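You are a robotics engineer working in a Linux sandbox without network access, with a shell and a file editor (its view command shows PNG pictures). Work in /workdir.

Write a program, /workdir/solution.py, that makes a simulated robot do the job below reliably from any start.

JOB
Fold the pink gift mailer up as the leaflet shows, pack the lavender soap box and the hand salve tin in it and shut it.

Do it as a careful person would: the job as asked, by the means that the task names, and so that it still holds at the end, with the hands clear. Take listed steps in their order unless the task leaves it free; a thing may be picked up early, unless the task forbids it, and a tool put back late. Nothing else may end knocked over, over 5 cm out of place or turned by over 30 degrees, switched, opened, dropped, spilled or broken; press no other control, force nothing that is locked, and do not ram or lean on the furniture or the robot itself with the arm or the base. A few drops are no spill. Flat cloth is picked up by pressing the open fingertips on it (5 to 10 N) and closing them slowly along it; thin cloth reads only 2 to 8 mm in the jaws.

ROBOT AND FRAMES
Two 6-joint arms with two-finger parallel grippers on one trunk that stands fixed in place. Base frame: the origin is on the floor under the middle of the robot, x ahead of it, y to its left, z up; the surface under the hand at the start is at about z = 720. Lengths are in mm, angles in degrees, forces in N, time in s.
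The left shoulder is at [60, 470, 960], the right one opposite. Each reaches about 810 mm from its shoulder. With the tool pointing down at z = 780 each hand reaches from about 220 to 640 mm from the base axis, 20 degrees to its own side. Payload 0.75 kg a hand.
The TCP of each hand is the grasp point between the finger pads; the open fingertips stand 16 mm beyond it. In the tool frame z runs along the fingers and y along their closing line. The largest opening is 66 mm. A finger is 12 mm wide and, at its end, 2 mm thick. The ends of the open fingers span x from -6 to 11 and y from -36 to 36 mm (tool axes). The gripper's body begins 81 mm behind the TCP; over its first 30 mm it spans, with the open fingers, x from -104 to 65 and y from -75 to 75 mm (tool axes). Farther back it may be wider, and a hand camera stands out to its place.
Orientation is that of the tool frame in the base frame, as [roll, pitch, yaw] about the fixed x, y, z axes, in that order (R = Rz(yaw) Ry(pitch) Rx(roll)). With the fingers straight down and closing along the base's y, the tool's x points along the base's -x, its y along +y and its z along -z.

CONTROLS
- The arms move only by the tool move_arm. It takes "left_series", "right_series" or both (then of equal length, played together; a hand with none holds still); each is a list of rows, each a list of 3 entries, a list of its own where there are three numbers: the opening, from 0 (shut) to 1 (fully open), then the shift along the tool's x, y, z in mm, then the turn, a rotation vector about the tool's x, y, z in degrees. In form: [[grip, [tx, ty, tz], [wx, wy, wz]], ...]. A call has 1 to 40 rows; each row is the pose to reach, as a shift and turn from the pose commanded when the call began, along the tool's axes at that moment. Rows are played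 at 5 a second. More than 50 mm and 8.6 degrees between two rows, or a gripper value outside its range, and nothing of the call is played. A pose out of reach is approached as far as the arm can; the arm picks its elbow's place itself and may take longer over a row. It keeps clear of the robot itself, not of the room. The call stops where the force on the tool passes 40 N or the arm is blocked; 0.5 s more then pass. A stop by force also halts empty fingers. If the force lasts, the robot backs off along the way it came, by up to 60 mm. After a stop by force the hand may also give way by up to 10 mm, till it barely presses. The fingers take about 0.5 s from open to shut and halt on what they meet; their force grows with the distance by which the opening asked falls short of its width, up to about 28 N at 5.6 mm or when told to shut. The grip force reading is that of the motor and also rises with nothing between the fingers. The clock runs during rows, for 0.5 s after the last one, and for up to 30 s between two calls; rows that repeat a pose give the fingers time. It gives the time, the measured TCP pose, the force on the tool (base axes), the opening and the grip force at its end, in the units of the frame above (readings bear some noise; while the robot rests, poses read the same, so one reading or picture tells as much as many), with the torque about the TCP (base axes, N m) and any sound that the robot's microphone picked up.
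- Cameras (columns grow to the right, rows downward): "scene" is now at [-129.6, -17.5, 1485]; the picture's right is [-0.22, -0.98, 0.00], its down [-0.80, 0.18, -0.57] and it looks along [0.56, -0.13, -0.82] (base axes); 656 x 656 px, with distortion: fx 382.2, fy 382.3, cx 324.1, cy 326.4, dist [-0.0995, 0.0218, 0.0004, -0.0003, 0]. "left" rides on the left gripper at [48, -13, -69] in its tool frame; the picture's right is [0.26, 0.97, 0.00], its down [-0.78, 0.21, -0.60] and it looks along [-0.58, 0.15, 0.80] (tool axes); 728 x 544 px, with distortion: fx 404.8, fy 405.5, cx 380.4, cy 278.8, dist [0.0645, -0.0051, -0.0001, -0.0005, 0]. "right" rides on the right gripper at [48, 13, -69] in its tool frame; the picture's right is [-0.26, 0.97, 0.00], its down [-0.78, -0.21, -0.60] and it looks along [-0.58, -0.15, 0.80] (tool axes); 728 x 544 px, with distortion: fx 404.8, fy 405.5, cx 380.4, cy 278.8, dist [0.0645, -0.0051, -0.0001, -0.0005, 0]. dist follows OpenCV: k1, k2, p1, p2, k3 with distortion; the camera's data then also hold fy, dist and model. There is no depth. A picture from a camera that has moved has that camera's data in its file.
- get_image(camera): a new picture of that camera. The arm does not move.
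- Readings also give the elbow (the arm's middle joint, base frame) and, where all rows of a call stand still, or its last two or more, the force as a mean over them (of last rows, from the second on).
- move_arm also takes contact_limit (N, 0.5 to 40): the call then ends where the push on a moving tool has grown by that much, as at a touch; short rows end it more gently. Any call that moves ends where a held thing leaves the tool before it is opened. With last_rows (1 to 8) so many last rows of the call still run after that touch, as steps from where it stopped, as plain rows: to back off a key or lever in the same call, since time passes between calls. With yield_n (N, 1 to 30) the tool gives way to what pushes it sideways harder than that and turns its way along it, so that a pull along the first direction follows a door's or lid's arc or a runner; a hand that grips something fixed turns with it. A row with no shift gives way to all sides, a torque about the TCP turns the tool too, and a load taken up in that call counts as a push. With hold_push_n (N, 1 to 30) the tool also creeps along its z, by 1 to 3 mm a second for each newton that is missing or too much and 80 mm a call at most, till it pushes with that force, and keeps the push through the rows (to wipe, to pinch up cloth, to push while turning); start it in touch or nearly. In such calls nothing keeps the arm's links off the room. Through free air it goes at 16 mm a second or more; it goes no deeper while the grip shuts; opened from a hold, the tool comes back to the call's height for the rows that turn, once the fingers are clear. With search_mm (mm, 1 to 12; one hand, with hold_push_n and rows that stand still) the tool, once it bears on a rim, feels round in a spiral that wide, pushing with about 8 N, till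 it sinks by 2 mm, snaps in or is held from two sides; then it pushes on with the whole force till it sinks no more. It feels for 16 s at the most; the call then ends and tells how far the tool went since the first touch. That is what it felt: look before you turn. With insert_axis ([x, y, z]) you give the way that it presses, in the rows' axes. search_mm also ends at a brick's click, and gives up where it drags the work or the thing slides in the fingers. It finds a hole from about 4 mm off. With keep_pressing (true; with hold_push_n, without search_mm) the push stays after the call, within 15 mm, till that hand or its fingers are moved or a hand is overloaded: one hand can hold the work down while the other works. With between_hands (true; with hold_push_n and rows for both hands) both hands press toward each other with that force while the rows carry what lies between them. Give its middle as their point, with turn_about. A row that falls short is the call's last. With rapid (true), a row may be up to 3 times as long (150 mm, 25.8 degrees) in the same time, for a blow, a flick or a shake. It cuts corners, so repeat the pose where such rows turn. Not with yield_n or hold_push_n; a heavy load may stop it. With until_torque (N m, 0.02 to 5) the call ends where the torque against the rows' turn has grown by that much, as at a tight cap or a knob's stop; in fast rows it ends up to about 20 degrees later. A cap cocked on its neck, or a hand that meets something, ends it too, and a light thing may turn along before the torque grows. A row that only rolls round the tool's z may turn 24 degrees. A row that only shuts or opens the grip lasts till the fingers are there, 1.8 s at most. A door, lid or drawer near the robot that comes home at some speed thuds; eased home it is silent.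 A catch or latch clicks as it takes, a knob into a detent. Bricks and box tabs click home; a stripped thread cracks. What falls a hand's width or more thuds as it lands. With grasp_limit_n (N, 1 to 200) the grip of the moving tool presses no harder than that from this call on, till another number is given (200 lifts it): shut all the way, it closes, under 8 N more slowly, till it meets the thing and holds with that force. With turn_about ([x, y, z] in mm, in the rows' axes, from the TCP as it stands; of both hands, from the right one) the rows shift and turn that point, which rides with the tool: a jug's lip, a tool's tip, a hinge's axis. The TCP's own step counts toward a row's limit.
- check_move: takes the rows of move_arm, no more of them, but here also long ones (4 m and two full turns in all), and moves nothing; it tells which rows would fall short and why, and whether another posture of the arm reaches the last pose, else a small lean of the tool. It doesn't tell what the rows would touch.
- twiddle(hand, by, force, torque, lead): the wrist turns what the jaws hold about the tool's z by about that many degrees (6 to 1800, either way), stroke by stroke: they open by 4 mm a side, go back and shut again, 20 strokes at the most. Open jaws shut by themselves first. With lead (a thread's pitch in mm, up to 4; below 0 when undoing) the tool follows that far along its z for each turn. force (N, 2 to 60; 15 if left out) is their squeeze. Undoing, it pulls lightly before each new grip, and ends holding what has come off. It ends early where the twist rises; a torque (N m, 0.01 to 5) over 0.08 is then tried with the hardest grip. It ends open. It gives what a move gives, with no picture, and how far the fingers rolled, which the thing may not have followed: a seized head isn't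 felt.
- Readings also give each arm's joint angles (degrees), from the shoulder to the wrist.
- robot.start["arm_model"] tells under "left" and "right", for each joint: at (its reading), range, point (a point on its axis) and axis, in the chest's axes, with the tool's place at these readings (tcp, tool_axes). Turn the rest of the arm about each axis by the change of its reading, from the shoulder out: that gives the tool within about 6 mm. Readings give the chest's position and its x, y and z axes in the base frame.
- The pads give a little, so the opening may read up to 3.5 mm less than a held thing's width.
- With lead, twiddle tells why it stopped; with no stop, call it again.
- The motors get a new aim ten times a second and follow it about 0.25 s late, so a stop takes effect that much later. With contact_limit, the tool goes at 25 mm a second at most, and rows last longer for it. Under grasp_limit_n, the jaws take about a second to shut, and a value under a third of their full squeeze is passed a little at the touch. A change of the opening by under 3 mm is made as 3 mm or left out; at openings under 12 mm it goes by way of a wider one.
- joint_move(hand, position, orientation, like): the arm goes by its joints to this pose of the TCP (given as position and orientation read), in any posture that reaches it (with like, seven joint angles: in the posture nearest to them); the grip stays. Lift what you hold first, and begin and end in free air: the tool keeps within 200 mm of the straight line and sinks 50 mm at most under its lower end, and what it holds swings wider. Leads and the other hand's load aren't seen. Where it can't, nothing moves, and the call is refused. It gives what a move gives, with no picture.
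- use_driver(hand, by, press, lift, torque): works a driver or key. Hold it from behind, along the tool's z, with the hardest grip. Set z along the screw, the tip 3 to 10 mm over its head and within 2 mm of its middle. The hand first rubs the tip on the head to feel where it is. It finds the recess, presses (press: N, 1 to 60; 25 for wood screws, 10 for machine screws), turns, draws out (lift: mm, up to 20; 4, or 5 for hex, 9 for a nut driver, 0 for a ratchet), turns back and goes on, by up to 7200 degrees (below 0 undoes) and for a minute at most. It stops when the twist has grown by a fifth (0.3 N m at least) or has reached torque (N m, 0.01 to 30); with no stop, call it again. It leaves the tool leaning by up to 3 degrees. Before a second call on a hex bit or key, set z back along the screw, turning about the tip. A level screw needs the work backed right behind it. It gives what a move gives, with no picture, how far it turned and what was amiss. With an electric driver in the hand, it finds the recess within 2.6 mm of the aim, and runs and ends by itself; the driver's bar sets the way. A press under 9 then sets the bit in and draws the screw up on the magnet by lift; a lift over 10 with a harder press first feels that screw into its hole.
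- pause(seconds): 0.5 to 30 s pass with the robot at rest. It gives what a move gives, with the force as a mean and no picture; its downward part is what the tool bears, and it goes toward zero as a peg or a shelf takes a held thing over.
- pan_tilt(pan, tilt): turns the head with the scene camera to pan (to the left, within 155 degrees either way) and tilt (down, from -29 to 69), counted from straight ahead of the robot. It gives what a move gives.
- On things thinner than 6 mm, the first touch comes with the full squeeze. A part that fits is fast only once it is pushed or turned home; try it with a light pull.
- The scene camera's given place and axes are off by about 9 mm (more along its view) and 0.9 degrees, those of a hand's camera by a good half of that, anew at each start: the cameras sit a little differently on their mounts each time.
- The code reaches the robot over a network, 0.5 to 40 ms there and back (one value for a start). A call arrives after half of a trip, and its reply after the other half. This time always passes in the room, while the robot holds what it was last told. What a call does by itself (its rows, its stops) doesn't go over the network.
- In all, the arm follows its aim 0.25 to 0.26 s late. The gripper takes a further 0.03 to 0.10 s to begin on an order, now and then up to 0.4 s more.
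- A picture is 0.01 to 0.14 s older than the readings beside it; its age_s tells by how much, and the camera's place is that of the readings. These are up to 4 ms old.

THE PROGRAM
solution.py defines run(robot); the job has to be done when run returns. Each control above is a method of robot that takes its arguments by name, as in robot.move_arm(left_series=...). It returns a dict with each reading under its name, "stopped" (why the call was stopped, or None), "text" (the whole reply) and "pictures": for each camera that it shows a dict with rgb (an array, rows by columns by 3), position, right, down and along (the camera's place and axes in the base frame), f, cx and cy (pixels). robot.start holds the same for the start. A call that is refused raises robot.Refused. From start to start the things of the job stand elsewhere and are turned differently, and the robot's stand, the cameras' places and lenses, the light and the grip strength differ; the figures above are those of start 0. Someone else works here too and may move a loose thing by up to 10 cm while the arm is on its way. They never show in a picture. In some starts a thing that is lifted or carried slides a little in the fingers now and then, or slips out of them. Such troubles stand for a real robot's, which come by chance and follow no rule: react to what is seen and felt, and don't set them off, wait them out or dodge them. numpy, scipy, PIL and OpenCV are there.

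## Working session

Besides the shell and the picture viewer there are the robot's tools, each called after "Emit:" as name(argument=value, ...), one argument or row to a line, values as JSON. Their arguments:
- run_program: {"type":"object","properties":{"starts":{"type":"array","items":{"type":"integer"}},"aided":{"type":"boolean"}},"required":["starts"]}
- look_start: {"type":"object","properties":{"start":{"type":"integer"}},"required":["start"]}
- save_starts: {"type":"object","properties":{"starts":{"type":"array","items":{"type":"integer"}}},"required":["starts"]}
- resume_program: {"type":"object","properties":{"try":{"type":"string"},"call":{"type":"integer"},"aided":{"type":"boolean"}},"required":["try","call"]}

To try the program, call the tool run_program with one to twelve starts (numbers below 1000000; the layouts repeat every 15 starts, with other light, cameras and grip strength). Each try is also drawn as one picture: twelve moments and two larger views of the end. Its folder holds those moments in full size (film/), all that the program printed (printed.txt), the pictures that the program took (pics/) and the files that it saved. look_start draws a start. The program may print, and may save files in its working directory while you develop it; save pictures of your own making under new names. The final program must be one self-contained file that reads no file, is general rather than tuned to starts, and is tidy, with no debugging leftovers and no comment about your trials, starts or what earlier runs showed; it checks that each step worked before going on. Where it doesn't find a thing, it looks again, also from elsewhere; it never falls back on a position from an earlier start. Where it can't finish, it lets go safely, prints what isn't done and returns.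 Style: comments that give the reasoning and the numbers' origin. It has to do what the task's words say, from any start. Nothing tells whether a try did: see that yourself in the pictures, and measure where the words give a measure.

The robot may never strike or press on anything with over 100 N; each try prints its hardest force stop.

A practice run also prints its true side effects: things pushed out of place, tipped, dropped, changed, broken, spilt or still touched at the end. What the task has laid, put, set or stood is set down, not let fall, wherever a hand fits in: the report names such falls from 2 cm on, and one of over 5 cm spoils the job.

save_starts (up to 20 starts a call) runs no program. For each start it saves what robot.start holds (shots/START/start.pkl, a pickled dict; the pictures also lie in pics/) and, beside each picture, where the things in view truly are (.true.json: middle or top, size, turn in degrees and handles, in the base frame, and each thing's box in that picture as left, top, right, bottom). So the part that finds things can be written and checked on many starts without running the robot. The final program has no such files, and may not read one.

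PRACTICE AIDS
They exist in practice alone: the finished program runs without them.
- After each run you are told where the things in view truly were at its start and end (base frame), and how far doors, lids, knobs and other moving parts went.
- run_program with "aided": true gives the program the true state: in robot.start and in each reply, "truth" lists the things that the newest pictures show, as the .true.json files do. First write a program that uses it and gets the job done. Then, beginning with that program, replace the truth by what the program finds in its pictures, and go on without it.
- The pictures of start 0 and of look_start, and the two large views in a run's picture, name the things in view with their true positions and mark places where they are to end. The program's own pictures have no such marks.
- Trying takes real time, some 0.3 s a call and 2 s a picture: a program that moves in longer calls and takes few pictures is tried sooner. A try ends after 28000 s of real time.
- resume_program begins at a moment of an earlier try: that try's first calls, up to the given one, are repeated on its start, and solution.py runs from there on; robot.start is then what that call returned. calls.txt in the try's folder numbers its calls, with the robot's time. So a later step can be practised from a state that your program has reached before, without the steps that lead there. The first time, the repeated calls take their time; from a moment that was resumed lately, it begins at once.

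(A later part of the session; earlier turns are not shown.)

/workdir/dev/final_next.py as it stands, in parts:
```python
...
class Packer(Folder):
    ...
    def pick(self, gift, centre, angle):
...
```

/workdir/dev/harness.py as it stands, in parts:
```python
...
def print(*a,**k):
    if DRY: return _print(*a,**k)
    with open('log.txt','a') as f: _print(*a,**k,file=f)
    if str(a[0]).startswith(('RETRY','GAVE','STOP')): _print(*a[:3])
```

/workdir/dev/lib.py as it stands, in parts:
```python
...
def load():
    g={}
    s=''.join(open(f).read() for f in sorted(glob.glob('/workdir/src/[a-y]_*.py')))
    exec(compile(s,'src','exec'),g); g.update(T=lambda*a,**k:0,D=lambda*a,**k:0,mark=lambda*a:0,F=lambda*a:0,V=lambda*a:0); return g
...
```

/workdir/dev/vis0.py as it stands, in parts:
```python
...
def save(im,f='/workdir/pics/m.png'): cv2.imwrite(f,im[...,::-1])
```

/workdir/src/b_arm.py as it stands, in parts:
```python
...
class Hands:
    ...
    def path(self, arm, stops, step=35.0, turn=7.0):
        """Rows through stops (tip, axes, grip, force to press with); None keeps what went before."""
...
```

Emit:
run_program(
  starts=[323,324,325,326,327],
)

```text
start 323: the program ran to its end; ended at 872 s after 388 calls; force stops 0; side effects: none; picture: runs/141_start323/film.png
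truly, at the start (base frame, mm): pink gift mailer middle [353.0, 21.0, 721.0], turned -128.0 degrees; lavender soap box middle [321.0, -373.0, 733.0], turned -96.0 degrees; pink gift mailer inside top [356.0, 18.0, 723.0], turned -128.0 degrees; hand salve tin middle [412.0, -389.0, 732.0], turned -100.0 degrees; pink gift mailer back wall middle [425.0, -35.0, 721.0], turned to -0.0 degrees (shut 90.0, open 0.0); pink gift mailer front wall middle [282.0, 76.0, 721.0], turned to 0.0 degrees (shut 90.0, open 0.0); pink gift mailer right outer wall middle [276.0, -78.0, 721.0], turned to -0.0 degrees (shut 90.0, open 0.0); pink gift mailer right back ear middle [352.0, -126.0, 721.0], turned to 0.0 degrees (shut 90.0, open 0.0); pink gift mailer left outer wall middle [430.0, 119.0, 721.0], turned to -0.0 degrees (shut 90.0, open 0.0); pink gift mailer right front ear middle [212.0, -16.0, 721.0], turned to -0.0 degrees (shut 90.0, open 0.0); pink gift mailer right wall top middle [255.0, -105.0, 721.0], turned to 0.0 degrees (shut 90.0, open 0.0); pink gift mailer left back ear middle [495.0, 57.0, 721.0], turned to 0.0 degrees (shut 90.0, open 0.0); pink gift mailer left front ear middle [354.0, 167.0, 721.0], turned to -0.0 degrees (shut 90.0, open 0.0); pink gift mailer lid middle [495.0, -90.0, 721.0], turned to -0.0 degrees (shut 90.0, open 0.0); pink gift mailer left wall top middle [452.0, 147.0, 721.0], turned to 0.0 degrees (shut 90.0, open 0.0); bamboo gift tray middle [365.0, -381.0, 725.0], turned -100.0 degrees
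truly, at the end (base frame, mm): pink gift mailer middle [393.0, -13.0, 721.0], turned -91.0 degrees; pink gift mailer inside top [397.0, -13.0, 723.0], turned -91.0 degrees; bamboo gift tray middle [365.0, -381.0, 725.0], turned -100.0 degrees; pink gift mailer right wall top middle [391.0, -103.0, 785.0], turned to 82.3 degrees (shut 90.0, open 0.0); pink gift mailer right outer wall middle [391.0, -107.0, 753.0], turned to 89.6 degrees (shut 90.0, open 0.0); pink gift mailer right inner wall middle [391.0, -100.0, 754.0], turned to 97.0 degrees (shut 90.0, open 0.0); pink gift mailer left wall top middle [395.0, 77.0, 785.0], turned to 87.6 degrees (shut 90.0, open 0.0); pink gift mailer right lid wing middle [392.0, -95.0, 759.0], turned to 90.5 degrees (shut 90.0, open 0.0); pink gift mailer right back ear middle [423.0, -104.0, 751.0], turned to 89.5 degrees (shut 90.0, open 0.0); pink gift mailer left front ear middle [362.0, 78.0, 752.0], turned to 89.5 degrees (shut 90.0, open 0.0); pink gift mailer left outer wall middle [396.0, 80.0, 753.0], turned to 89.6 degrees (shut 90.0, open 0.0); pink gift mailer left inner wall middle [395.0, 73.0, 754.0], turned to 91.8 degrees (shut 90.0, open 0.0); pink gift mailer left lid wing middle [396.0, 69.0, 759.0], turned to 90.6 degrees (shut 90.0, open 0.0); pink gift mailer left back ear middle [428.0, 76.0, 751.0], turned to 89.5 degrees (shut 90.0, open 0.0); pink gift mailer lid middle [394.0, -13.0, 782.0], turned to 91.1 degrees (shut 90.0, open 0.0); pink gift mailer front wall middle [334.0, -12.0, 753.0], turned to 89.2 degrees (shut 90.0, open 0.0)
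truly, parts that move: pink gift mailer back wall turns from 90 (shut) to 0 (open) degrees: -0 at the start, -0 to 141.1 on the way, 91.2 at the end; pink gift mailer front wall turns from 90 (shut) to 0 (open) degrees: 0 at the start, 0 to 149.2 on the way, 89.2 at the end; pink gift mailer right outer wall turns from 90 (shut) to 0 (open) degrees: -0 at the start, -0 to 90.7 on the way, 89.6 at the end; pink gift mailer right back ear turns from 90 (shut) to 0 (open) degrees: 0 at the start, -44.3 to 156.7 on the way, 89.5 at the end; pink gift mailer left outer wall turns from 90 (shut) to 0 (open) degrees: -0 at the start, -3.9 to 90.4 on the way, 89.6 at the end; pink gift mailer right front ear turns from 90 (shut) to 0 (open) degrees: -0 at the start, -30.7 to 159.8 on the way, 89.5 at the end; pink gift mailer right wall top turns from 90 (shut) to 0 (open) degrees: 0 at the start, -0.1 to 97.9 on the way, 82.3 at the end; pink gift mailer left back ear turns from 90 (shut) to 0 (open) degrees: 0 at the start, -10.5 to 161.3 on the way, 89.5 at the end
Trouble with packing the tin at 684 s: the fingers missed the hand salve tin.
The mailer is folded, packed and shut.

start 324: the program ran to its end; ended at 841 s after 367 calls; force stops 0; side effects: none; picture: runs/141_start324/film.png
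truly, at the start (base frame, mm): pink gift mailer middle [304.0, -26.0, 721.0], turned -100.0 degrees; lavender soap box middle [317.0, -348.0, 733.0], turned -84.0 degrees; pink gift mailer inside top [308.0, -27.0, 723.0], turned -100.0 degrees; hand salve tin middle [410.0, -345.0, 732.0], turned -88.0 degrees; pink gift mailer back wall middle [394.0, -43.0, 721.0], turned to -0.0 degrees (shut 90.0, open 0.0); pink gift mailer left back ear middle [413.0, 72.0, 721.0], turned to 0.0 degrees (shut 90.0, open 0.0); pink gift mailer left outer wall middle [327.0, 97.0, 721.0], turned to -0.0 degrees (shut 90.0, open 0.0); pink gift mailer left wall top middle [333.0, 131.0, 721.0], turned to 0.0 degrees (shut 90.0, open 0.0); pink gift mailer front wall middle [216.0, -10.0, 721.0], turned to 0.0 degrees (shut 90.0, open 0.0); pink gift mailer lid middle [481.0, -59.0, 721.0], turned to -0.0 degrees (shut 90.0, open 0.0); pink gift mailer left lid wing middle [501.0, 45.0, 721.0], turned to 0.0 degrees (shut 90.0, open 0.0); pink gift mailer right back ear middle [371.0, -157.0, 721.0], turned to 0.0 degrees (shut 90.0, open 0.0); pink gift mailer left front ear middle [238.0, 104.0, 721.0], turned to -0.0 degrees (shut 90.0, open 0.0); pink gift mailer right outer wall middle [282.0, -149.0, 721.0], turned to -0.0 degrees (shut 90.0, open 0.0); pink gift mailer left inner wall middle [340.0, 165.0, 721.0], turned to 0.0 degrees (shut 90.0, open 0.0); outer shower door middle [168.0, -645.0, 944.0], slid to 0.0 (shut 0.0, open 580.0)
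truly, at the end (base frame, mm): pink gift mailer middle [382.0, -17.0, 721.0], turned -93.0 degrees; pink gift mailer inside top [386.0, -18.0, 723.0], turned -93.0 degrees; bamboo gift tray middle [362.0, -347.0, 725.0], turned -88.0 degrees; pink gift mailer right wall top middle [377.0, -107.0, 785.0], turned to 86.8 degrees (shut 90.0, open 0.0); pink gift mailer right outer wall middle [376.0, -111.0, 753.0], turned to 89.6 degrees (shut 90.0, open 0.0); pink gift mailer right front ear middle [344.0, -105.0, 752.0], turned to 89.5 degrees (shut 90.0, open 0.0); pink gift mailer right lid wing middle [377.0, -99.0, 761.0], turned to 90.4 degrees (shut 90.0, open 0.0); pink gift mailer right inner wall middle [377.0, -104.0, 754.0], turned to 92.5 degrees (shut 90.0, open 0.0); pink gift mailer left wall top middle [387.0, 73.0, 785.0], turned to 86.0 degrees (shut 90.0, open 0.0); pink gift mailer right back ear middle [409.0, -109.0, 751.0], turned to 89.5 degrees (shut 90.0, open 0.0); pink gift mailer left outer wall middle [387.0, 76.0, 753.0], turned to 89.6 degrees (shut 90.0, open 0.0); pink gift mailer left lid wing middle [386.0, 64.0, 761.0], turned to 90.4 degrees (shut 90.0, open 0.0); pink gift mailer left inner wall middle [386.0, 69.0, 754.0], turned to 93.3 degrees (shut 90.0, open 0.0); pink gift mailer left back ear middle [419.0, 71.0, 751.0], turned to 89.5 degrees (shut 90.0, open 0.0); pink gift mailer lid middle [382.0, -17.0, 784.0], turned to 89.3 degrees (shut 90.0, open 0.0); pink gift mailer tuck flap middle [325.0, -14.0, 755.0], turned to 90.4 degrees (shut 90.0, open 0.0)
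truly, parts that move: pink gift mailer back wall turns from 90 (shut) to 0 (open) degrees: -0 at the start, -0 to 140.9 on the way, 91.2 at the end; pink gift mailer left back ear turns from 90 (shut) to 0 (open) degrees: 0 at the start, -10 to 159.7 on the way, 89.5 at the end; pink gift mailer left outer wall turns from 90 (shut) to 0 (open) degrees: -0 at the start, -3.3 to 89.8 on the way, 89.6 at the end; pink gift mailer left wall top turns from 90 (shut) to 0 (open) degrees: 0 at the start, -0.4 to 98.6 on the way, 86 at the end; pink gift mailer front wall turns from 90 (shut) to 0 (open) degrees: 0 at the start, 0 to 149.1 on the way, 89.1 at the end; pink gift mailer lid turns from 90 (shut) to 0 (open) degrees: -0 at the start, -7.6 to 89.3 on the way, 89.3 at the end; pink gift mailer left lid wing turns from 90 (shut) to 0 (open) degrees: 0 at the start, 0 to 172 on the way, 90.4 at the end; pink gift mailer right back ear turns from 90 (shut) to 0 (open) degrees: 0 at the start, -44.3 to 157.8 on the way, 89.5 at the end
The mailer is folded, packed and shut.

start 325: the program ran to its end; ended at 841 s after 371 calls; force stops 0; side effects: none; picture: runs/141_start325/film.png
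truly, at the start (base frame, mm): pink gift mailer middle [335.0, 12.0, 721.0], turned -65.0 degrees; lavender soap box middle [337.0, -379.0, 733.0], turned -92.0 degrees; pink gift mailer inside top [338.0, 14.0, 723.0], turned -65.0 degrees; hand salve tin middle [430.0, -389.0, 732.0], turned -96.0 degrees; pink gift mailer front wall middle [253.0, -26.0, 721.0], turned to 0.0 degrees (shut 90.0, open 0.0); pink gift mailer right front ear middle [303.0, -131.0, 721.0], turned to -0.0 degrees (shut 90.0, open 0.0); pink gift mailer right outer wall middle [387.0, -101.0, 721.0], turned to -0.0 degrees (shut 90.0, open 0.0); pink gift mailer left front ear middle [205.0, 80.0, 721.0], turned to -0.0 degrees (shut 90.0, open 0.0); pink gift mailer left outer wall middle [282.0, 126.0, 721.0], turned to -0.0 degrees (shut 90.0, open 0.0); pink gift mailer back wall middle [417.0, 50.0, 721.0], turned to -0.0 degrees (shut 90.0, open 0.0); pink gift mailer right wall top middle [402.0, -133.0, 721.0], turned to 0.0 degrees (shut 90.0, open 0.0); pink gift mailer right back ear middle [464.0, -56.0, 721.0], turned to 0.0 degrees (shut 90.0, open 0.0); pink gift mailer left wall top middle [268.0, 157.0, 721.0], turned to 0.0 degrees (shut 90.0, open 0.0); pink gift mailer right inner wall middle [416.0, -164.0, 721.0], turned to 0.0 degrees (shut 90.0, open 0.0); pink gift mailer left back ear middle [367.0, 155.0, 721.0], turned to 0.0 degrees (shut 90.0, open 0.0); outer shower door middle [168.0, -645.0, 944.0], slid to 0.0 (shut 0.0, open 580.0)
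truly, at the end (base frame, mm): pink gift mailer middle [383.0, -10.0, 721.0], turned -92.0 degrees; pink gift mailer inside top [387.0, -10.0, 723.0], turned -92.0 degrees; bamboo gift tray middle [382.0, -384.0, 725.0], turned -96.0 degrees; pink gift mailer right wall top middle [379.0, -100.0, 785.0], turned to 87.0 degrees (shut 90.0, open 0.0); pink gift mailer right outer wall middle [379.0, -104.0, 753.0], turned to 89.6 degrees (shut 90.0, open 0.0); pink gift mailer right front ear middle [346.0, -99.0, 752.0], turned to 89.5 degrees (shut 90.0, open 0.0); pink gift mailer right inner wall middle [379.0, -96.0, 754.0], turned to 92.3 degrees (shut 90.0, open 0.0); pink gift mailer right lid wing middle [380.0, -92.0, 759.0], turned to 91.0 degrees (shut 90.0, open 0.0); pink gift mailer left wall top middle [386.0, 80.0, 785.0], turned to 85.2 degrees (shut 90.0, open 0.0); pink gift mailer right back ear middle [411.0, -101.0, 751.0], turned to 89.5 degrees (shut 90.0, open 0.0); pink gift mailer left outer wall middle [386.0, 83.0, 753.0], turned to 89.6 degrees (shut 90.0, open 0.0); pink gift mailer left inner wall middle [386.0, 76.0, 754.0], turned to 94.1 degrees (shut 90.0, open 0.0); pink gift mailer left lid wing middle [386.0, 72.0, 759.0], turned to 90.6 degrees (shut 90.0, open 0.0); pink gift mailer left back ear middle [418.0, 79.0, 751.0], turned to 89.5 degrees (shut 90.0, open 0.0); pink gift mailer lid middle [383.0, -10.0, 782.0], turned to 91.1 degrees (shut 90.0, open 0.0); pink gift mailer front wall middle [323.0, -8.0, 753.0], turned to 89.2 degrees (shut 90.0, open 0.0)
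truly, parts that move: pink gift mailer front wall turns from 90 (shut) to 0 (open) degrees: 0 at the start, 0 to 149.1 on the way, 89.2 at the end; pink gift mailer right front ear turns from 90 (shut) to 0 (open) degrees: -0 at the start, -30.5 to 161.5 on the way, 89.5 at the end; pink gift mailer right outer wall turns from 90 (shut) to 0 (open) degrees: -0 at the start, -0 to 90.4 on the way, 89.6 at the end; pink gift mailer left front ear turns from 90 (shut) to 0 (open) degrees: -0 at the start, -30.5 to 165.3 on the way, 89.3 at the end; pink gift mailer left outer wall turns from 90 (shut) to 0 (open) degrees: -0 at the start, -3.1 to 90.3 on the way, 89.6 at the end; pink gift mailer back wall turns from 90 (shut) to 0 (open) degrees: -0 at the start, -0 to 141.9 on the way, 91.2 at the end; pink gift mailer right wall top turns from 90 (shut) to 0 (open) degrees: 0 at the start, -1 to 99.2 on the way, 87 at the end; pink gift mailer right back ear turns from 90 (shut) to 0 (open) degrees: 0 at the start, -45.6 to 156.8 on the way, 89.5 at the end
The mailer is folded, packed and shut.

start 326: the program ran to its end; ended at 843 s after 365 calls; force stops 0; side effects: none; picture: runs/141_start326/film.png
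truly, at the start (base frame, mm): pink gift mailer middle [308.0, -51.0, 721.0], turned -116.0 degrees; lavender soap box middle [306.0, -375.0, 733.0], turned -84.0 degrees; pink gift mailer inside top [312.0, -52.0, 723.0], turned -116.0 degrees; hand salve tin middle [399.0, -371.0, 732.0], turned -88.0 degrees; pink gift mailer front wall middle [227.0, -11.0, 721.0], turned to 0.0 degrees (shut 90.0, open 0.0); outer shower door middle [168.0, -645.0, 944.0], slid to 0.0 (shut 0.0, open 580.0); pink gift mailer left outer wall middle [362.0, 62.0, 721.0], turned to -0.0 degrees (shut 90.0, open 0.0); pink gift mailer left front ear middle [278.0, 93.0, 721.0], turned to -0.0 degrees (shut 90.0, open 0.0); pink gift mailer back wall middle [390.0, -90.0, 721.0], turned to -0.0 degrees (shut 90.0, open 0.0); pink gift mailer left wall top middle [378.0, 93.0, 721.0], turned to 0.0 degrees (shut 90.0, open 0.0); pink gift mailer right outer wall middle [254.0, -163.0, 721.0], turned to -0.0 degrees (shut 90.0, open 0.0); pink gift mailer left back ear middle [439.0, 15.0, 721.0], turned to 0.0 degrees (shut 90.0, open 0.0); pink gift mailer left inner wall middle [392.0, 124.0, 721.0], turned to 0.0 degrees (shut 90.0, open 0.0); bamboo gift tray middle [351.0, -373.0, 725.0], turned -88.0 degrees; pink gift mailer right wall top middle [238.0, -195.0, 721.0], turned to 0.0 degrees (shut 90.0, open 0.0); pink gift mailer right back ear middle [338.0, -194.0, 721.0], turned to 0.0 degrees (shut 90.0, open 0.0)
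truly, at the end (base frame, mm): pink gift mailer middle [389.0, -17.0, 721.0], turned -88.0 degrees; pink gift mailer inside top [393.0, -17.0, 723.0], turned -88.0 degrees; bamboo gift tray middle [351.0, -373.0, 725.0], turned -88.0 degrees; pink gift mailer right wall top middle [391.0, -107.0, 785.0], turned to 85.6 degrees (shut 90.0, open 0.0); pink gift mailer right front ear middle [358.0, -108.0, 752.0], turned to 89.5 degrees (shut 90.0, open 0.0); pink gift mailer right outer wall middle [391.0, -110.0, 753.0], turned to 89.6 degrees (shut 90.0, open 0.0); pink gift mailer right inner wall middle [391.0, -103.0, 754.0], turned to 93.8 degrees (shut 90.0, open 0.0); pink gift mailer right lid wing middle [392.0, -98.0, 759.0], turned to 90.6 degrees (shut 90.0, open 0.0); pink gift mailer left wall top middle [386.0, 73.0, 785.0], turned to 87.5 degrees (shut 90.0, open 0.0); pink gift mailer right back ear middle [423.0, -106.0, 751.0], turned to 89.5 degrees (shut 90.0, open 0.0); pink gift mailer left front ear middle [353.0, 72.0, 752.0], turned to 89.5 degrees (shut 90.0, open 0.0); pink gift mailer left outer wall middle [386.0, 77.0, 753.0], turned to 89.6 degrees (shut 90.0, open 0.0); pink gift mailer left inner wall middle [386.0, 70.0, 754.0], turned to 91.9 degrees (shut 90.0, open 0.0); pink gift mailer left lid wing middle [387.0, 65.0, 759.0], turned to 90.6 degrees (shut 90.0, open 0.0); pink gift mailer left back ear middle [418.0, 74.0, 751.0], turned to 89.5 degrees (shut 90.0, open 0.0); pink gift mailer lid middle [389.0, -17.0, 782.0], turned to 91.1 degrees (shut 90.0, open 0.0)
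truly, parts that move: pink gift mailer front wall turns from 90 (shut) to 0 (open) degrees: 0 at the start, 0 to 148.2 on the way, 89.2 at the end; outer shower door slides from 0 (shut) to 580 (open) mm: 0 at the start, 0 to 0 on the way, 0 at the end; pink gift mailer left outer wall turns from 90 (shut) to 0 (open) degrees: -0 at the start, -3.6 to 90.4 on the way, 89.6 at the end; pink gift mailer left front ear turns from 90 (shut) to 0 (open) degrees: -0 at the start, -27.8 to 165.5 on the way, 89.5 at the end; pink gift mailer back wall turns from 90 (shut) to 0 (open) degrees: -0 at the start, -0 to 141.1 on the way, 91.1 at the end; pink gift mailer left wall top turns from 90 (shut) to 0 (open) degrees: 0 at the start, -1.2 to 99 on the way, 87.5 at the end; pink gift mailer right outer wall turns from 90 (shut) to 0 (open) degrees: -0 at the start, -0.1 to 90.3 on the way, 89.6 at the end; pink gift mailer left back ear turns from 90 (shut) to 0 (open) degrees: 0 at the start, -10.6 to 162.8 on the way, 89.5 at the end
The mailer is folded, packed and shut.

start 327: the program ran to its end; ended at 851 s after 366 calls; force stops 0; side effects: none; picture: runs/141_start327/film.png
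truly, at the start (base frame, mm): pink gift mailer middle [321.0, -16.0, 721.0], turned -89.0 degrees; lavender soap box middle [329.0, -363.0, 733.0], turned -86.0 degrees; pink gift mailer inside top [325.0, -16.0, 723.0], turned -89.0 degrees; hand salve tin middle [422.0, -363.0, 732.0], turned -90.0 degrees; pink gift mailer back wall middle [411.0, -15.0, 721.0], turned to -0.0 degrees (shut 90.0, open 0.0); pink gift mailer front wall middle [231.0, -18.0, 721.0], turned to 0.0 degrees (shut 90.0, open 0.0); pink gift mailer left outer wall middle [319.0, 109.0, 721.0], turned to -0.0 degrees (shut 90.0, open 0.0); pink gift mailer left back ear middle [408.0, 101.0, 721.0], turned to 0.0 degrees (shut 90.0, open 0.0); pink gift mailer right outer wall middle [322.0, -141.0, 721.0], turned to -0.0 degrees (shut 90.0, open 0.0); pink gift mailer right back ear middle [411.0, -131.0, 721.0], turned to 0.0 degrees (shut 90.0, open 0.0); pink gift mailer lid middle [500.0, -14.0, 721.0], turned to -0.0 degrees (shut 90.0, open 0.0); pink gift mailer left wall top middle [319.0, 144.0, 721.0], turned to 0.0 degrees (shut 90.0, open 0.0); pink gift mailer left front ear middle [230.0, 99.0, 721.0], turned to -0.0 degrees (shut 90.0, open 0.0); pink gift mailer right wall top middle [323.0, -176.0, 721.0], turned to 0.0 degrees (shut 90.0, open 0.0); pink gift mailer right front ear middle [233.0, -134.0, 721.0], turned to -0.0 degrees (shut 90.0, open 0.0); pink gift mailer left lid wing middle [499.0, 91.0, 721.0], turned to 0.0 degrees (shut 90.0, open 0.0)
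truly, at the end (base frame, mm): pink gift mailer middle [383.0, -11.0, 721.0], turned -90.0 degrees; pink gift mailer inside top [387.0, -11.0, 723.0], turned -90.0 degrees; bamboo gift tray middle [374.0, -363.0, 725.0], turned -90.0 degrees; pink gift mailer right wall top middle [383.0, -102.0, 785.0], turned to 87.7 degrees (shut 90.0, open 0.0); pink gift mailer right front ear middle [350.0, -101.0, 752.0], turned to 89.5 degrees (shut 90.0, open 0.0); pink gift mailer right outer wall middle [383.0, -105.0, 753.0], turned to 89.6 degrees (shut 90.0, open 0.0); pink gift mailer left wall top middle [383.0, 79.0, 785.0], turned to 85.6 degrees (shut 90.0, open 0.0); pink gift mailer right lid wing middle [384.0, -93.0, 759.0], turned to 90.2 degrees (shut 90.0, open 0.0); pink gift mailer right inner wall middle [383.0, -98.0, 754.0], turned to 91.6 degrees (shut 90.0, open 0.0); pink gift mailer right back ear middle [415.0, -101.0, 751.0], turned to 89.5 degrees (shut 90.0, open 0.0); pink gift mailer left outer wall middle [383.0, 82.0, 753.0], turned to 89.6 degrees (shut 90.0, open 0.0); pink gift mailer left inner wall middle [383.0, 75.0, 754.0], turned to 93.7 degrees (shut 90.0, open 0.0); pink gift mailer left lid wing middle [384.0, 70.0, 759.0], turned to 90.4 degrees (shut 90.0, open 0.0); pink gift mailer left back ear middle [415.0, 79.0, 751.0], turned to 89.5 degrees (shut 90.0, open 0.0); pink gift mailer lid middle [383.0, -11.0, 782.0], turned to 91.1 degrees (shut 90.0, open 0.0); pink gift mailer front wall middle [324.0, -11.0, 753.0], turned to 89.2 degrees (shut 90.0, open 0.0)
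truly, parts that move: pink gift mailer back wall turns from 90 (shut) to 0 (open) degrees: -0 at the start, -0 to 142.7 on the way, 91.2 at the end; pink gift mailer front wall turns from 90 (shut) to 0 (open) degrees: 0 at the start, 0 to 149.3 on the way, 89.2 at the end; pink gift mailer left outer wall turns from 90 (shut) to 0 (open) degrees: -0 at the start, -2.4 to 90 on the way, 89.6 at the end; pink gift mailer left back ear turns from 90 (shut) to 0 (open) degrees: 0 at the start, -13.9 to 159.8 on the way, 89.5 at the end; pink gift mailer right outer wall turns from 90 (shut) to 0 (open) degrees: -0 at the start, -0 to 91.4 on the way, 89.6 at the end; pink gift mailer right back ear turns from 90 (shut) to 0 (open) degrees: 0 at the start, -45.3 to 156.2 on the way, 89.5 at the end; pink gift mailer lid turns from 90 (shut) to 0 (open) degrees: -0 at the start, -1.2 to 91.1 on the way, 91.1 at the end; pink gift mailer left wall top turns from 90 (shut) to 0 (open) degrees: 0 at the start, -0.3 to 99 on the way, 85.6 at the end
The mailer is folded, packed and shut.
```

View /workdir/runs/141_start324/film.png

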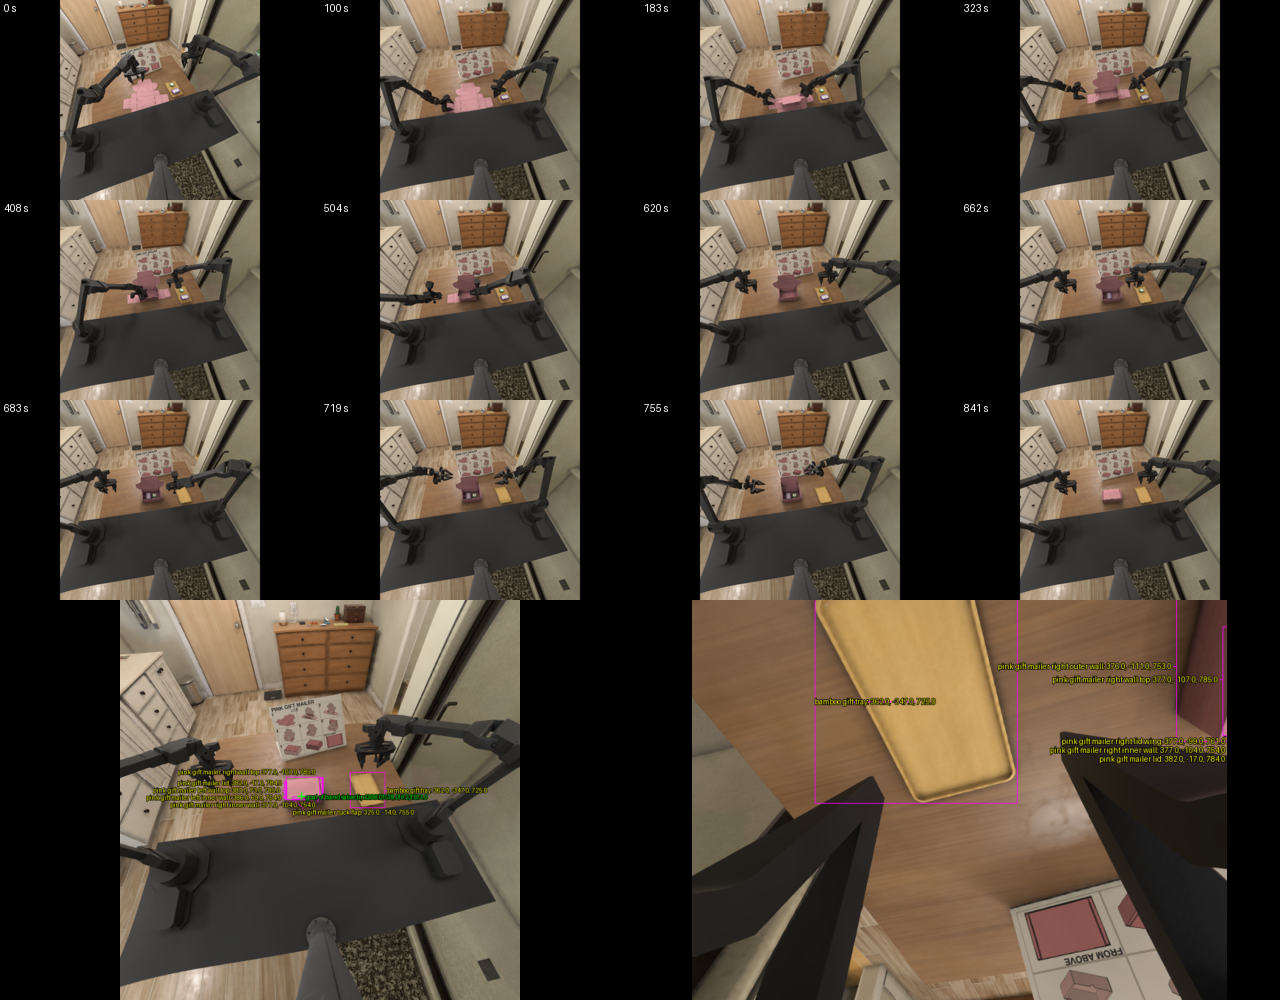

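```bash
cd /workdir && for d in runs/140_start* runs/141_start*; do echo $d; cat $d/printed.txt | tail -5; ls $d/pics/*.png | tail -22 | xargs -n1 basename | tr '\n' ' '; echo; done; ls runs/141_start324/film
```

```text
runs/140_start318
The mailer is folded, packed and shut.
308_scene.png 311_right.png 319_scene.png 320_scene.png 323_right.png 326_scene.png 327_scene.png 330_right.png 338_scene.png 339_scene.png 342_right.png 344_scene.png 349_scene.png 355_scene.png 356_scene.png 361_scene.png 367_scene.png 368_scene.png 372_scene.png 380_scene.png 392_scene.png 395_right.png 
runs/140_start319
The mailer is folded, packed and shut.
314_scene.png 317_right.png 325_scene.png 326_scene.png 329_right.png 332_scene.png 333_scene.png 336_right.png 344_scene.png 345_scene.png 348_right.png 350_scene.png 355_scene.png 361_scene.png 362_scene.png 367_scene.png 373_scene.png 374_scene.png 378_scene.png 386_scene.png 398_scene.png 401_right.png 
runs/140_start320
Trouble with the left wall at 565 s: the fingers slid over the card's edge.
The mailer is folded, packed and shut.
346_scene.png 349_right.png 357_scene.png 358_scene.png 361_right.png 364_scene.png 365_scene.png 368_right.png 376_scene.png 377_scene.png 380_right.png 382_scene.png 387_scene.png 393_scene.png 394_scene.png 399_scene.png 405_scene.png 406_scene.png 410_scene.png 418_scene.png 430_scene.png 433_right.png 
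runs/140_start321
The mailer is folded, packed and shut.
317_scene.png 320_right.png 328_scene.png 329_scene.png 332_right.png 335_scene.png 336_scene.png 339_right.png 347_scene.png 348_scene.png 351_right.png 353_scene.png 358_scene.png 364_scene.png 365_scene.png 370_scene.png 376_scene.png 377_scene.png 381_scene.png 389_scene.png 401_scene.png 404_right.png 
runs/140_start322
The mailer is folded, packed and shut.
312_scene.png 315_right.png 323_scene.png 324_scene.png 327_right.png 330_scene.png 331_scene.png 334_right.png 342_scene.png 343_scene.png 346_right.png 348_scene.png 353_scene.png 359_scene.png 360_scene.png 365_scene.png 371_scene.png 372_scene.png 376_scene.png 384_scene.png 396_scene.png 399_right.png 
runs/141_start323
Trouble with packing the tin at 684 s: the fingers missed the hand salve tin.
The mailer is folded, packed and shut.
330_scene.png 333_right.png 336_scene.png 337_scene.png 340_right.png 349_scene.png 350_scene.png 353_right.png 361_scene.png 362_scene.png 365_right.png 367_scene.png 372_scene.png 378_scene.png 379_scene.png 384_scene.png 390_scene.png 391_scene.png 395_scene.png 403_scene.png 415_scene.png 418_right.png 
runs/141_start324
The mailer is folded, packed and shut.
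312_scene.png 315_right.png 323_scene.png 324_scene.png 327_right.png 330_scene.png 331_scene.png 334_right.png 342_scene.png 343_scene.png 346_right.png 348_scene.png 353_scene.png 359_scene.png 360_scene.png 365_scene.png 371_scene.png 372_scene.png 376_scene.png 384_scene.png 396_scene.png 399_right.png 
runs/141_start325
The mailer is folded, packed and shut.
316_scene.png 319_right.png 327_scene.png 328_scene.png 331_right.png 334_scene.png 335_scene.png 338_right.png 346_scene.png 347_scene.png 350_right.png 352_scene.png 357_scene.png 363_scene.png 364_scene.png 369_scene.png 375_scene.png 376_scene.png 380_scene.png 388_scene.png 400_scene.png 403_right.png 
runs/141_start326
The mailer is folded, packed and shut.
310_scene.png 313_right.png 321_scene.png 322_scene.png 325_right.png 328_scene.png 329_scene.png 332_right.png 340_scene.png 341_scene.png 344_right.png 346_scene.png 351_scene.png 357_scene.png 358_scene.png 363_scene.png 369_scene.png 370_scene.png 374_scene.png 382_scene.png 394_scene.png 397_right.png 
runs/141_start327
The mailer is folded, packed and shut.
311_scene.png 314_right.png 322_scene.png 323_scene.png 326_right.png 329_scene.png 330_scene.png 333_right.png 341_scene.png 342_scene.png 345_right.png 347_scene.png 352_scene.png 358_scene.png 359_scene.png 364_scene.png 370_scene.png 371_scene.png 375_scene.png 383_scene.png 395_scene.png 398_right.png 
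00_0s.png
01_100s.png
02_183s.png
03_323s.png
04_408s.png
05_504s.png
06_620s.png
07_662s.png
08_683s.png
09_719s.png
10_755s.png
11_841s.png
```

```bash
cd /workdir && cat > dev/mont10.py <<'EOF'
import glob, os, numpy as np
from PIL import Image, ImageDraw
ds = sorted(glob.glob('runs/140_start*')) + sorted(glob.glob('runs/141_start*'))
def sheet(pick, name, w=364, h=272):
    im = Image.new('RGB', (w*4, h*3))
    for i, d in enumerate(ds):
        p = pick(d)
        t = Image.open(p).convert('RGB').resize((w, h), Image.LANCZOS)
        ImageDraw.Draw(t).text((4, 4), d[-3:] + ' ' + os.path.basename(p), fill=(255, 255, 0))
        im.paste(t, ((i % 4)*w, (i//4)*h))
    im.save(name)
sheet(lambda d: sorted(glob.glob(d+'/pics/*_right.png'))[-2], 'dev/m_packed.png')
sheet(lambda d: sorted(glob.glob(d+'/pics/*_right.png'))[-1], 'dev/m_shut.png')
EOF
python3 dev/mont10.py
```

```text
(no output)
```

View /workdir/dev/m_packed.png

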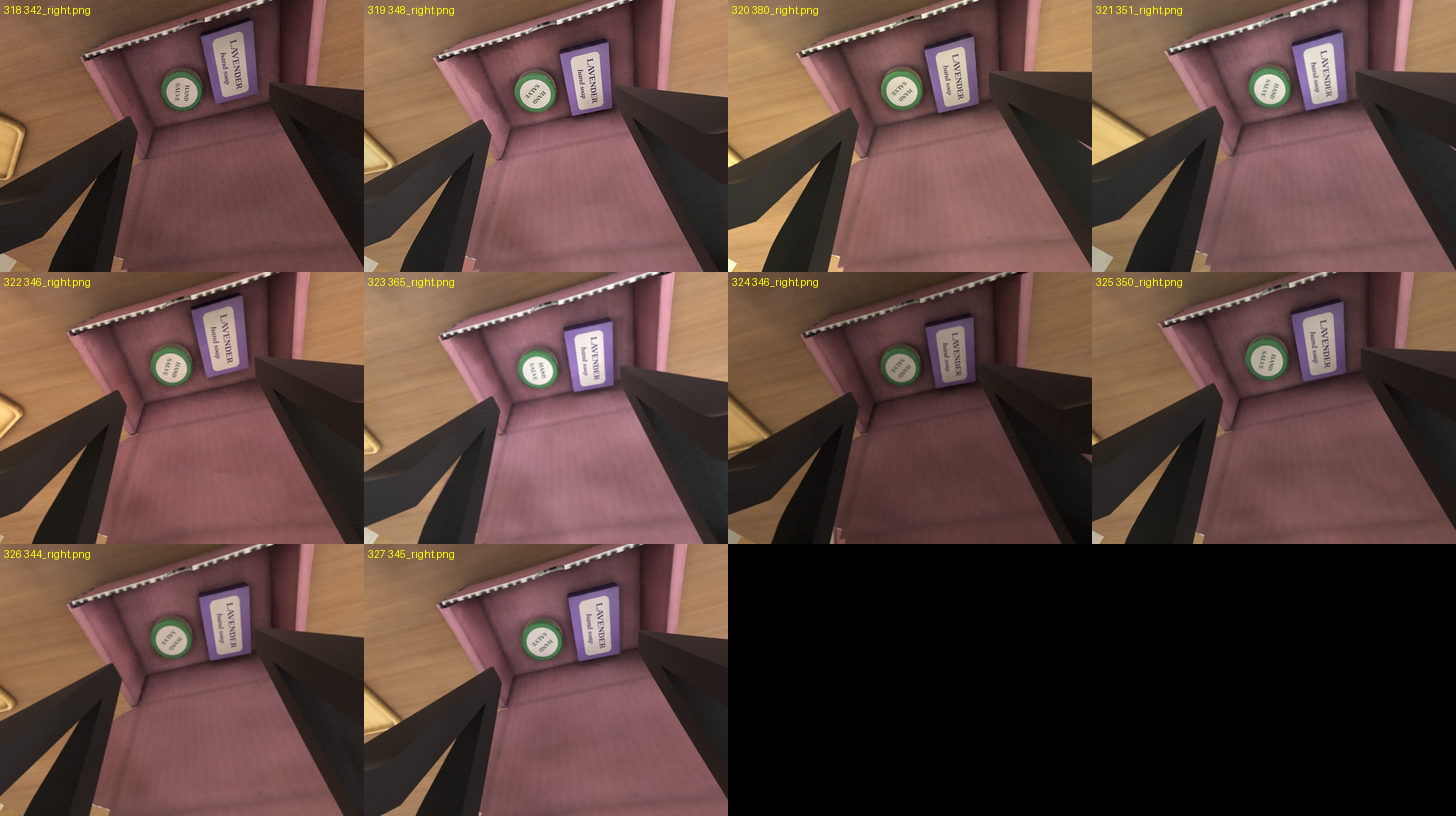

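View /workdir/dev/m_shut.png

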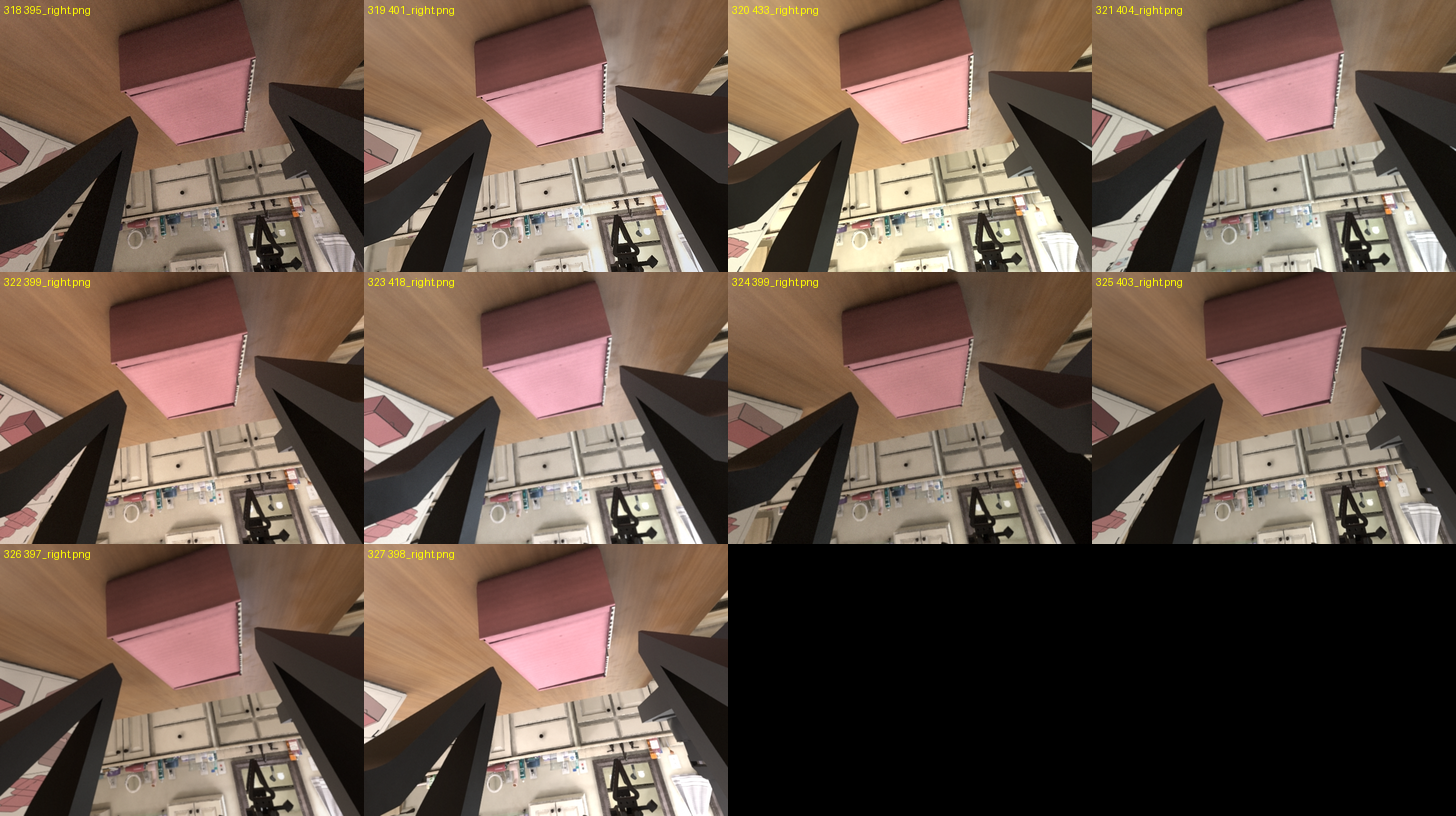

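```bash
cd /workdir && grep -nE "^ *3(3[0-9]|4[0-9]|5[0-3])\b" runs/141_start323/calls.txt | cut -c1-200; python3 - <<'EOF'
from PIL import Image, ImageDraw
d='runs/141_start323/pics/'
im=Image.new('RGB',(1456,544))
for i,n in enumerate(['333_right.png','340_right.png']):
    t=Image.open(d+n).convert('RGB'); ImageDraw.Draw(t).text((4,4),n,fill=(255,255,0)); im.paste(t,(728*i,0))
im.save('dev/m_323.png')
EOF
echo ---; cmp solution.py runs/141_start327/solution.py && cmp solution.py runs/140_start318/solution.py && echo same
grep -nEi "open\(|pickle|imwrite|\.save\(|truth|trial|start [0-9]|run [0-9]|debug|TODO" solution.py | head; grep -nE "^(import|from) " solution.py; grep -n "print(" solution.py
```

```text
330:330 715.3 s get_image
331:331 715.6 s get_image
332:332 718.6 s move_arm
333:333 720.1 s pause
334:334 720.1 s get_image
335:335 722.1 s move_arm
336:336 722.1 s get_image
337:337 723.5 s move_arm
338:338 729.6 s move_arm
339:339 731.4 s move_arm
340:340 732.3 s move_arm
341:341 732.3 s get_image
342:342 738.7 s move_arm
343:343 744.0 s move_arm
344:344 746.8 s move_arm
345:345 748.1 s move_arm
346:346 750.6 s move_arm
347:347 750.6 s get_image
348:348 751.0 s get_image
349:349 759.3 s move_arm
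350:350 765.4 s move_arm
351:351 767.1 s move_arm
352:352 768.1 s move_arm
353:353 768.1 s get_image
---
same
7:import re
8:from collections import namedtuple
9:from contextlib import suppress
11:import cv2
12:import numpy as np
13:from scipy.ndimage import map_coordinates
14:from scipy.optimize import least_squares
15:from scipy.spatial.transform import Rotation
1378:            print(f"The top of the {arm.name} wall sticks.")
1751:            print(f"Trouble with {name} at {job.reply['time']:.0f} s: {why}.")
1762:            print(f"Not done: {', '.join(name for name, *_ in steps[k:])}.")
1766:    print("The mailer is folded, packed and shut.")
```

View /workdir/dev/m_323.png

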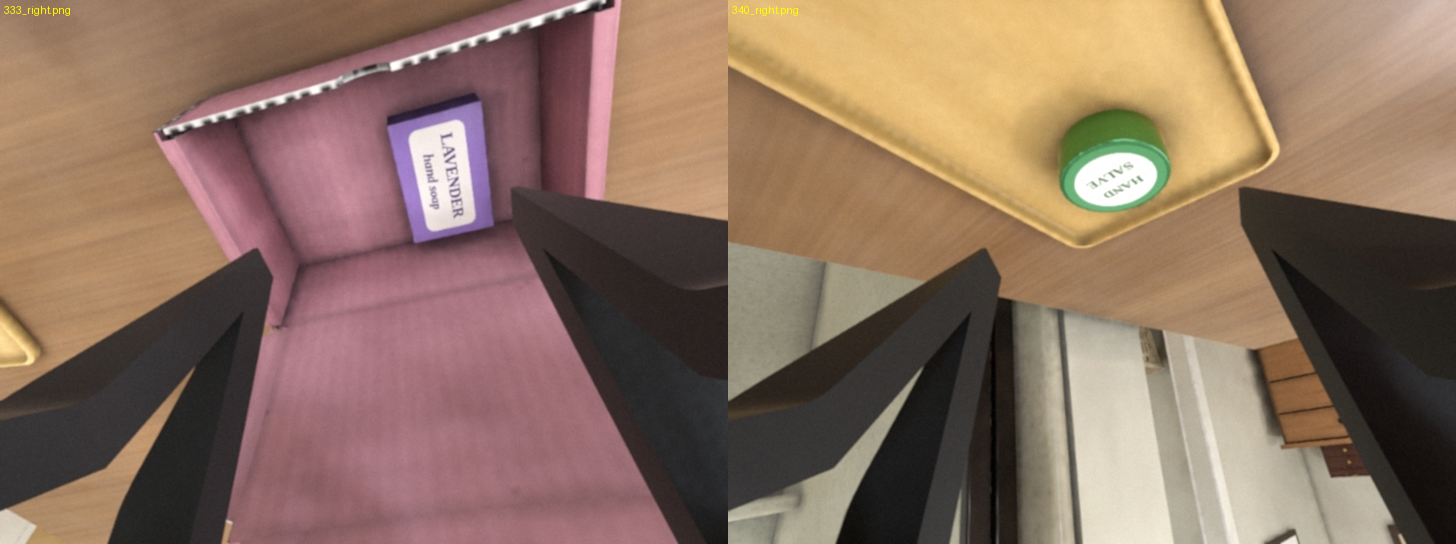

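```bash
cd /workdir && ls runs/141_start323/pics/*_right.png | tail -8; sed -n 305,330p runs/141_start323/calls.txt | tr '\n' ';'; echo; python3 - <<'EOF'
import glob, json, os
from PIL import Image, ImageDraw
d='runs/141_start323/pics/'
fs=sorted(glob.glob(d+'*_right.png'))[-7:-3]
im=Image.new('RGB',(1456,272))
for i,n in enumerate(fs):
    t=Image.open(n).convert('RGB').resize((364,272)); ImageDraw.Draw(t).text((4,4),os.path.basename(n),fill=(255,255,0)); im.paste(t,(364*i,0))
    j=json.load(open(n[:-3]+'json')); print(os.path.basename(n), j.get('position'), j.get('along'))
im.save('dev/m_323b.png')
EOF
grep -n "the fingers missed" -B32 -A6 solution.py | sed -n 1,90p
```

```text
runs/141_start323/pics/047_right.png
runs/141_start323/pics/051_right.png
runs/141_start323/pics/321_right.png
runs/141_start323/pics/333_right.png
runs/141_start323/pics/340_right.png
runs/141_start323/pics/353_right.png
runs/141_start323/pics/365_right.png
runs/141_start323/pics/418_right.png
305 672.0 s get_image;306 672.4 s get_image;307 675.4 s move_arm;308 676.9 s pause;309 676.9 s get_image;310 678.9 s move_arm;311 684.5 s move_arm;312 685.6 s move_arm;313 686.5 s move_arm;314 687.4 s move_arm;315 688.7 s move_arm;316 691.2 s move_arm;317 692.0 s move_arm;318 692.0 s get_image;319 692.3 s get_image;320 696.5 s move_arm;321 698.0 s pause;322 698.0 s get_image;323 700.2 s move_arm;324 703.1 s move_arm;325 708.0 s move_arm;326 709.8 s move_arm;327 711.1 s move_arm;328 713.6 s move_arm;329 715.3 s move_arm;330 715.3 s get_image;
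051_right.png [292.7, -19.7, 931.0] [0.5039, 0.1584, -0.849]
321_right.png [355.1, -239.4, 847.7] [-0.3757, -0.8207, -0.4305]
333_right.png [312.4, 4.1, 966.4] [0.5236, -0.1499, -0.8388]
340_right.png [299.2, -308.7, 850.0] [0.6373, -0.6305, -0.4432]
1105-        start = low + 45 * d
1106-        self.bend_wrist(arm, -1)
1107-        self.play({arm: self.reach(arm, start + 5 * Z, R, 0.5, vec(0, -30, 100))})
1108-        self.go(arm, (start,), (start - 15 * d, None, None, -2 * d), (start - 22 * d + 4 * Z,), step=4)
1109-        self.go(arm, (low + 5 * Z, None, None, 0), step=6)
1110-        self.go(arm, (self.ear_grasp(4, 8)[0], None, 0.3), (*self.ear_grasp(12), 0.0), (), step=4)
1111-        self.let_go(other, (other.goal[0] + m.way(-0.5, 0, 1) * 40,))
1112-        self.hold_flap(other)
1113-        return 12
1114-
1115-    def take_raised_ear(self):
1116-        """Gets hold of the right back ear where the back wall is already part of the way up."""
1117-        arm = self.right
1118-        self.bring(MIDDLE)
1119-        self.hold_flap(self.left)
1120-        folds = self.update({"back": ANY_ANGLE, "right back ear": ANY_ANGLE})
1121-        wall, ear = folds["back"], folds["right back ear"]
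1122-        tip, R = self.ear_grasp(wall, 0, 60, ear)
1123-        self.bend_wrist(arm, -1)
1124-        self.play({arm: self.reach(arm, tip, R, 0.6, vec(-30, -60, 100))})
1125-        self.go(arm, self.ear_grasp(wall, ear=ear), (None, None, 0.0), ())
1126-        return wall
1127-
1128-    def raise_back(self):
1129-        arm, other = self.right, self.left
1130-        folds = self.update({"back": ANY_ANGLE, "right back ear": ANY_ANGLE})
1131-        wall, ear = folds["back"], folds["right back ear"]
1132-        if wall > 74:
1133-            return
1134-        if wall < 15 and ear < 9:
1135-            self.start_back_ear()
1136-        wall = self.take_low_ear() if wall < 15 and ear < 40 else self.take_raised_ear()
1137:        check(arm.width > 1, "the fingers missed the back ear")
1138-        self.go(arm, *[self.ear_grasp(a) for a in (*np.arange(wall + 8, 145, 10), 150)], step=8)
1139-        # The ears' roots bear on the floor from 136 degrees on. Pressed on to 143, the wall comes to rest at 84.
1140-        self.go(arm, (None, None, None, -18 * Z), ())
1141-        self.call("pause", seconds=12)
1142-        self.go(arm, (None, None, None, 0), *[self.ear_grasp(a) for a in range(140, 99, -10)],
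1143-                self.ear_grasp(86, ear=5), step=10)
--
1217-        self.play({arm: self.reach(arm, start + 25 * out + 15 * Z, R, 0.0, 25 * Z)})
1218-        sweep = [at(a, np.interp(a, (0, 45, 90, 155), (47, 43, 35, 42))) for a in (*range(0, to, 15), to)]
1219-        self.go(arm, (start,), *sweep, step=12)
1220-        back = [at(a, r, 0) for a, r in ((135, 43), (115, 45), (95, 47), (75, 48)) if a < to - 10]
1221-        self.go(arm, *back, (back[-1][0] + 20 * out,), (back[-1][0] + 55 * out + 20 * Z,), step=15)
1222-        self.expect({ear: 82})
1223-
1224-    def fold_ears(self, arm):
1225-        walls = {f"{arm.name} {wall} ear": wall for wall in ("back", "front")}
1226-        folds = self.update()
1227-        self.bring(WORK)
1228-        self.hold_flap(self.other(arm))
1229-        for ear, wall in walls.items():
1230-            if folds[ear] < 55:
1231-                self.update()
1232-                self.fold_ear(arm, wall)
1233-        self.leave_flap(self.other(arm))
1234-        self.go(arm, (arm.goal[0] + self.mailer.way(-arm.side, 0, 1) * 60,))
1235-        # A front ear is so small in the picture that its wall's angle has to be found along with it.
1236-        pairs = [(wall, ear) for ear in (85, -8) for wall in (82, 76, 88)]
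1237-        folds = self.update({f"{arm.name} back ear": (85, -8), f"front, {arm.name} front ear": pairs})
1238-        check(all(folds[ear] > 45 for ear in walls), f"the {arm.name} ears are not folded in")
1239-        # A folded ear is seen edge on, so the picture tells its angle only roughly.
1240-        self.expect(dict.fromkeys(walls, 82))
1241-
1242-    def hold_wall(self, arm, place):
1243-        """Takes hold of a finished side wall and draws the mailer to a place by it."""
1244-        s = -arm.side
1245-        R = self.tool((0, -sin(32), cos(32)), (1, 0, 0), (0, -1, 0))
1246-        self.play({arm: self.reach(arm, self.mailer.at(89.8 * s, 0, 38), R, 24 / OPENING, 55 * Z)})
1247-        self.go(arm, (None, None, 0.0), (), ())
1248-        # Outer wall, ear and inner wall together read 8 mm.
1249:        check(5 < arm.width < 12, f"the fingers missed the {arm.name} wall")
1250-        self.update()
1251-        m, to = self.mailer, self.mailer.moved(place)
1252-        turn = to.R @ m.R.T
1253-        self.go(arm, (to.at(0, 0) + turn @ (arm.goal[0] - m.at(0, 0)), turn @ arm.goal[1]), (None, None, None, -5 * Z),
1254-                step=10, turn=3)
1255-        self.mailer = to
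1256-
1257-    def hold_left_ear(self, wall):
1258-        """Pinches a folded ear and presses it down, which stands its wall upright."""
1259-        arm, m = self.left, self.mailer
1260-        # The back ear is held swung out by 20 degrees, which keeps this hand 60 mm away from the other one.
1261-        v, swung, lean, grip = (32, 20, 48, 0.5) if wall == "back" else (-30, 0, 15, 0.7)
1262-        toward_wrist = -sin(lean) * sin(swung), -sin(lean) * cos(swung), cos(lean)
1263-        R = self.tool(toward_wrist, (cos(swung), -sin(swung), 0), (0, -1, 0))
1264-        u = -90.5 - 0.42 * swung
1265-        self.play({arm: self.reach(arm, m.at(u, v, 48), R, grip, 55 * Z)})
1266-        self.go(arm, (None, None, 0.0), (), (), grasp_limit_n=6)
```

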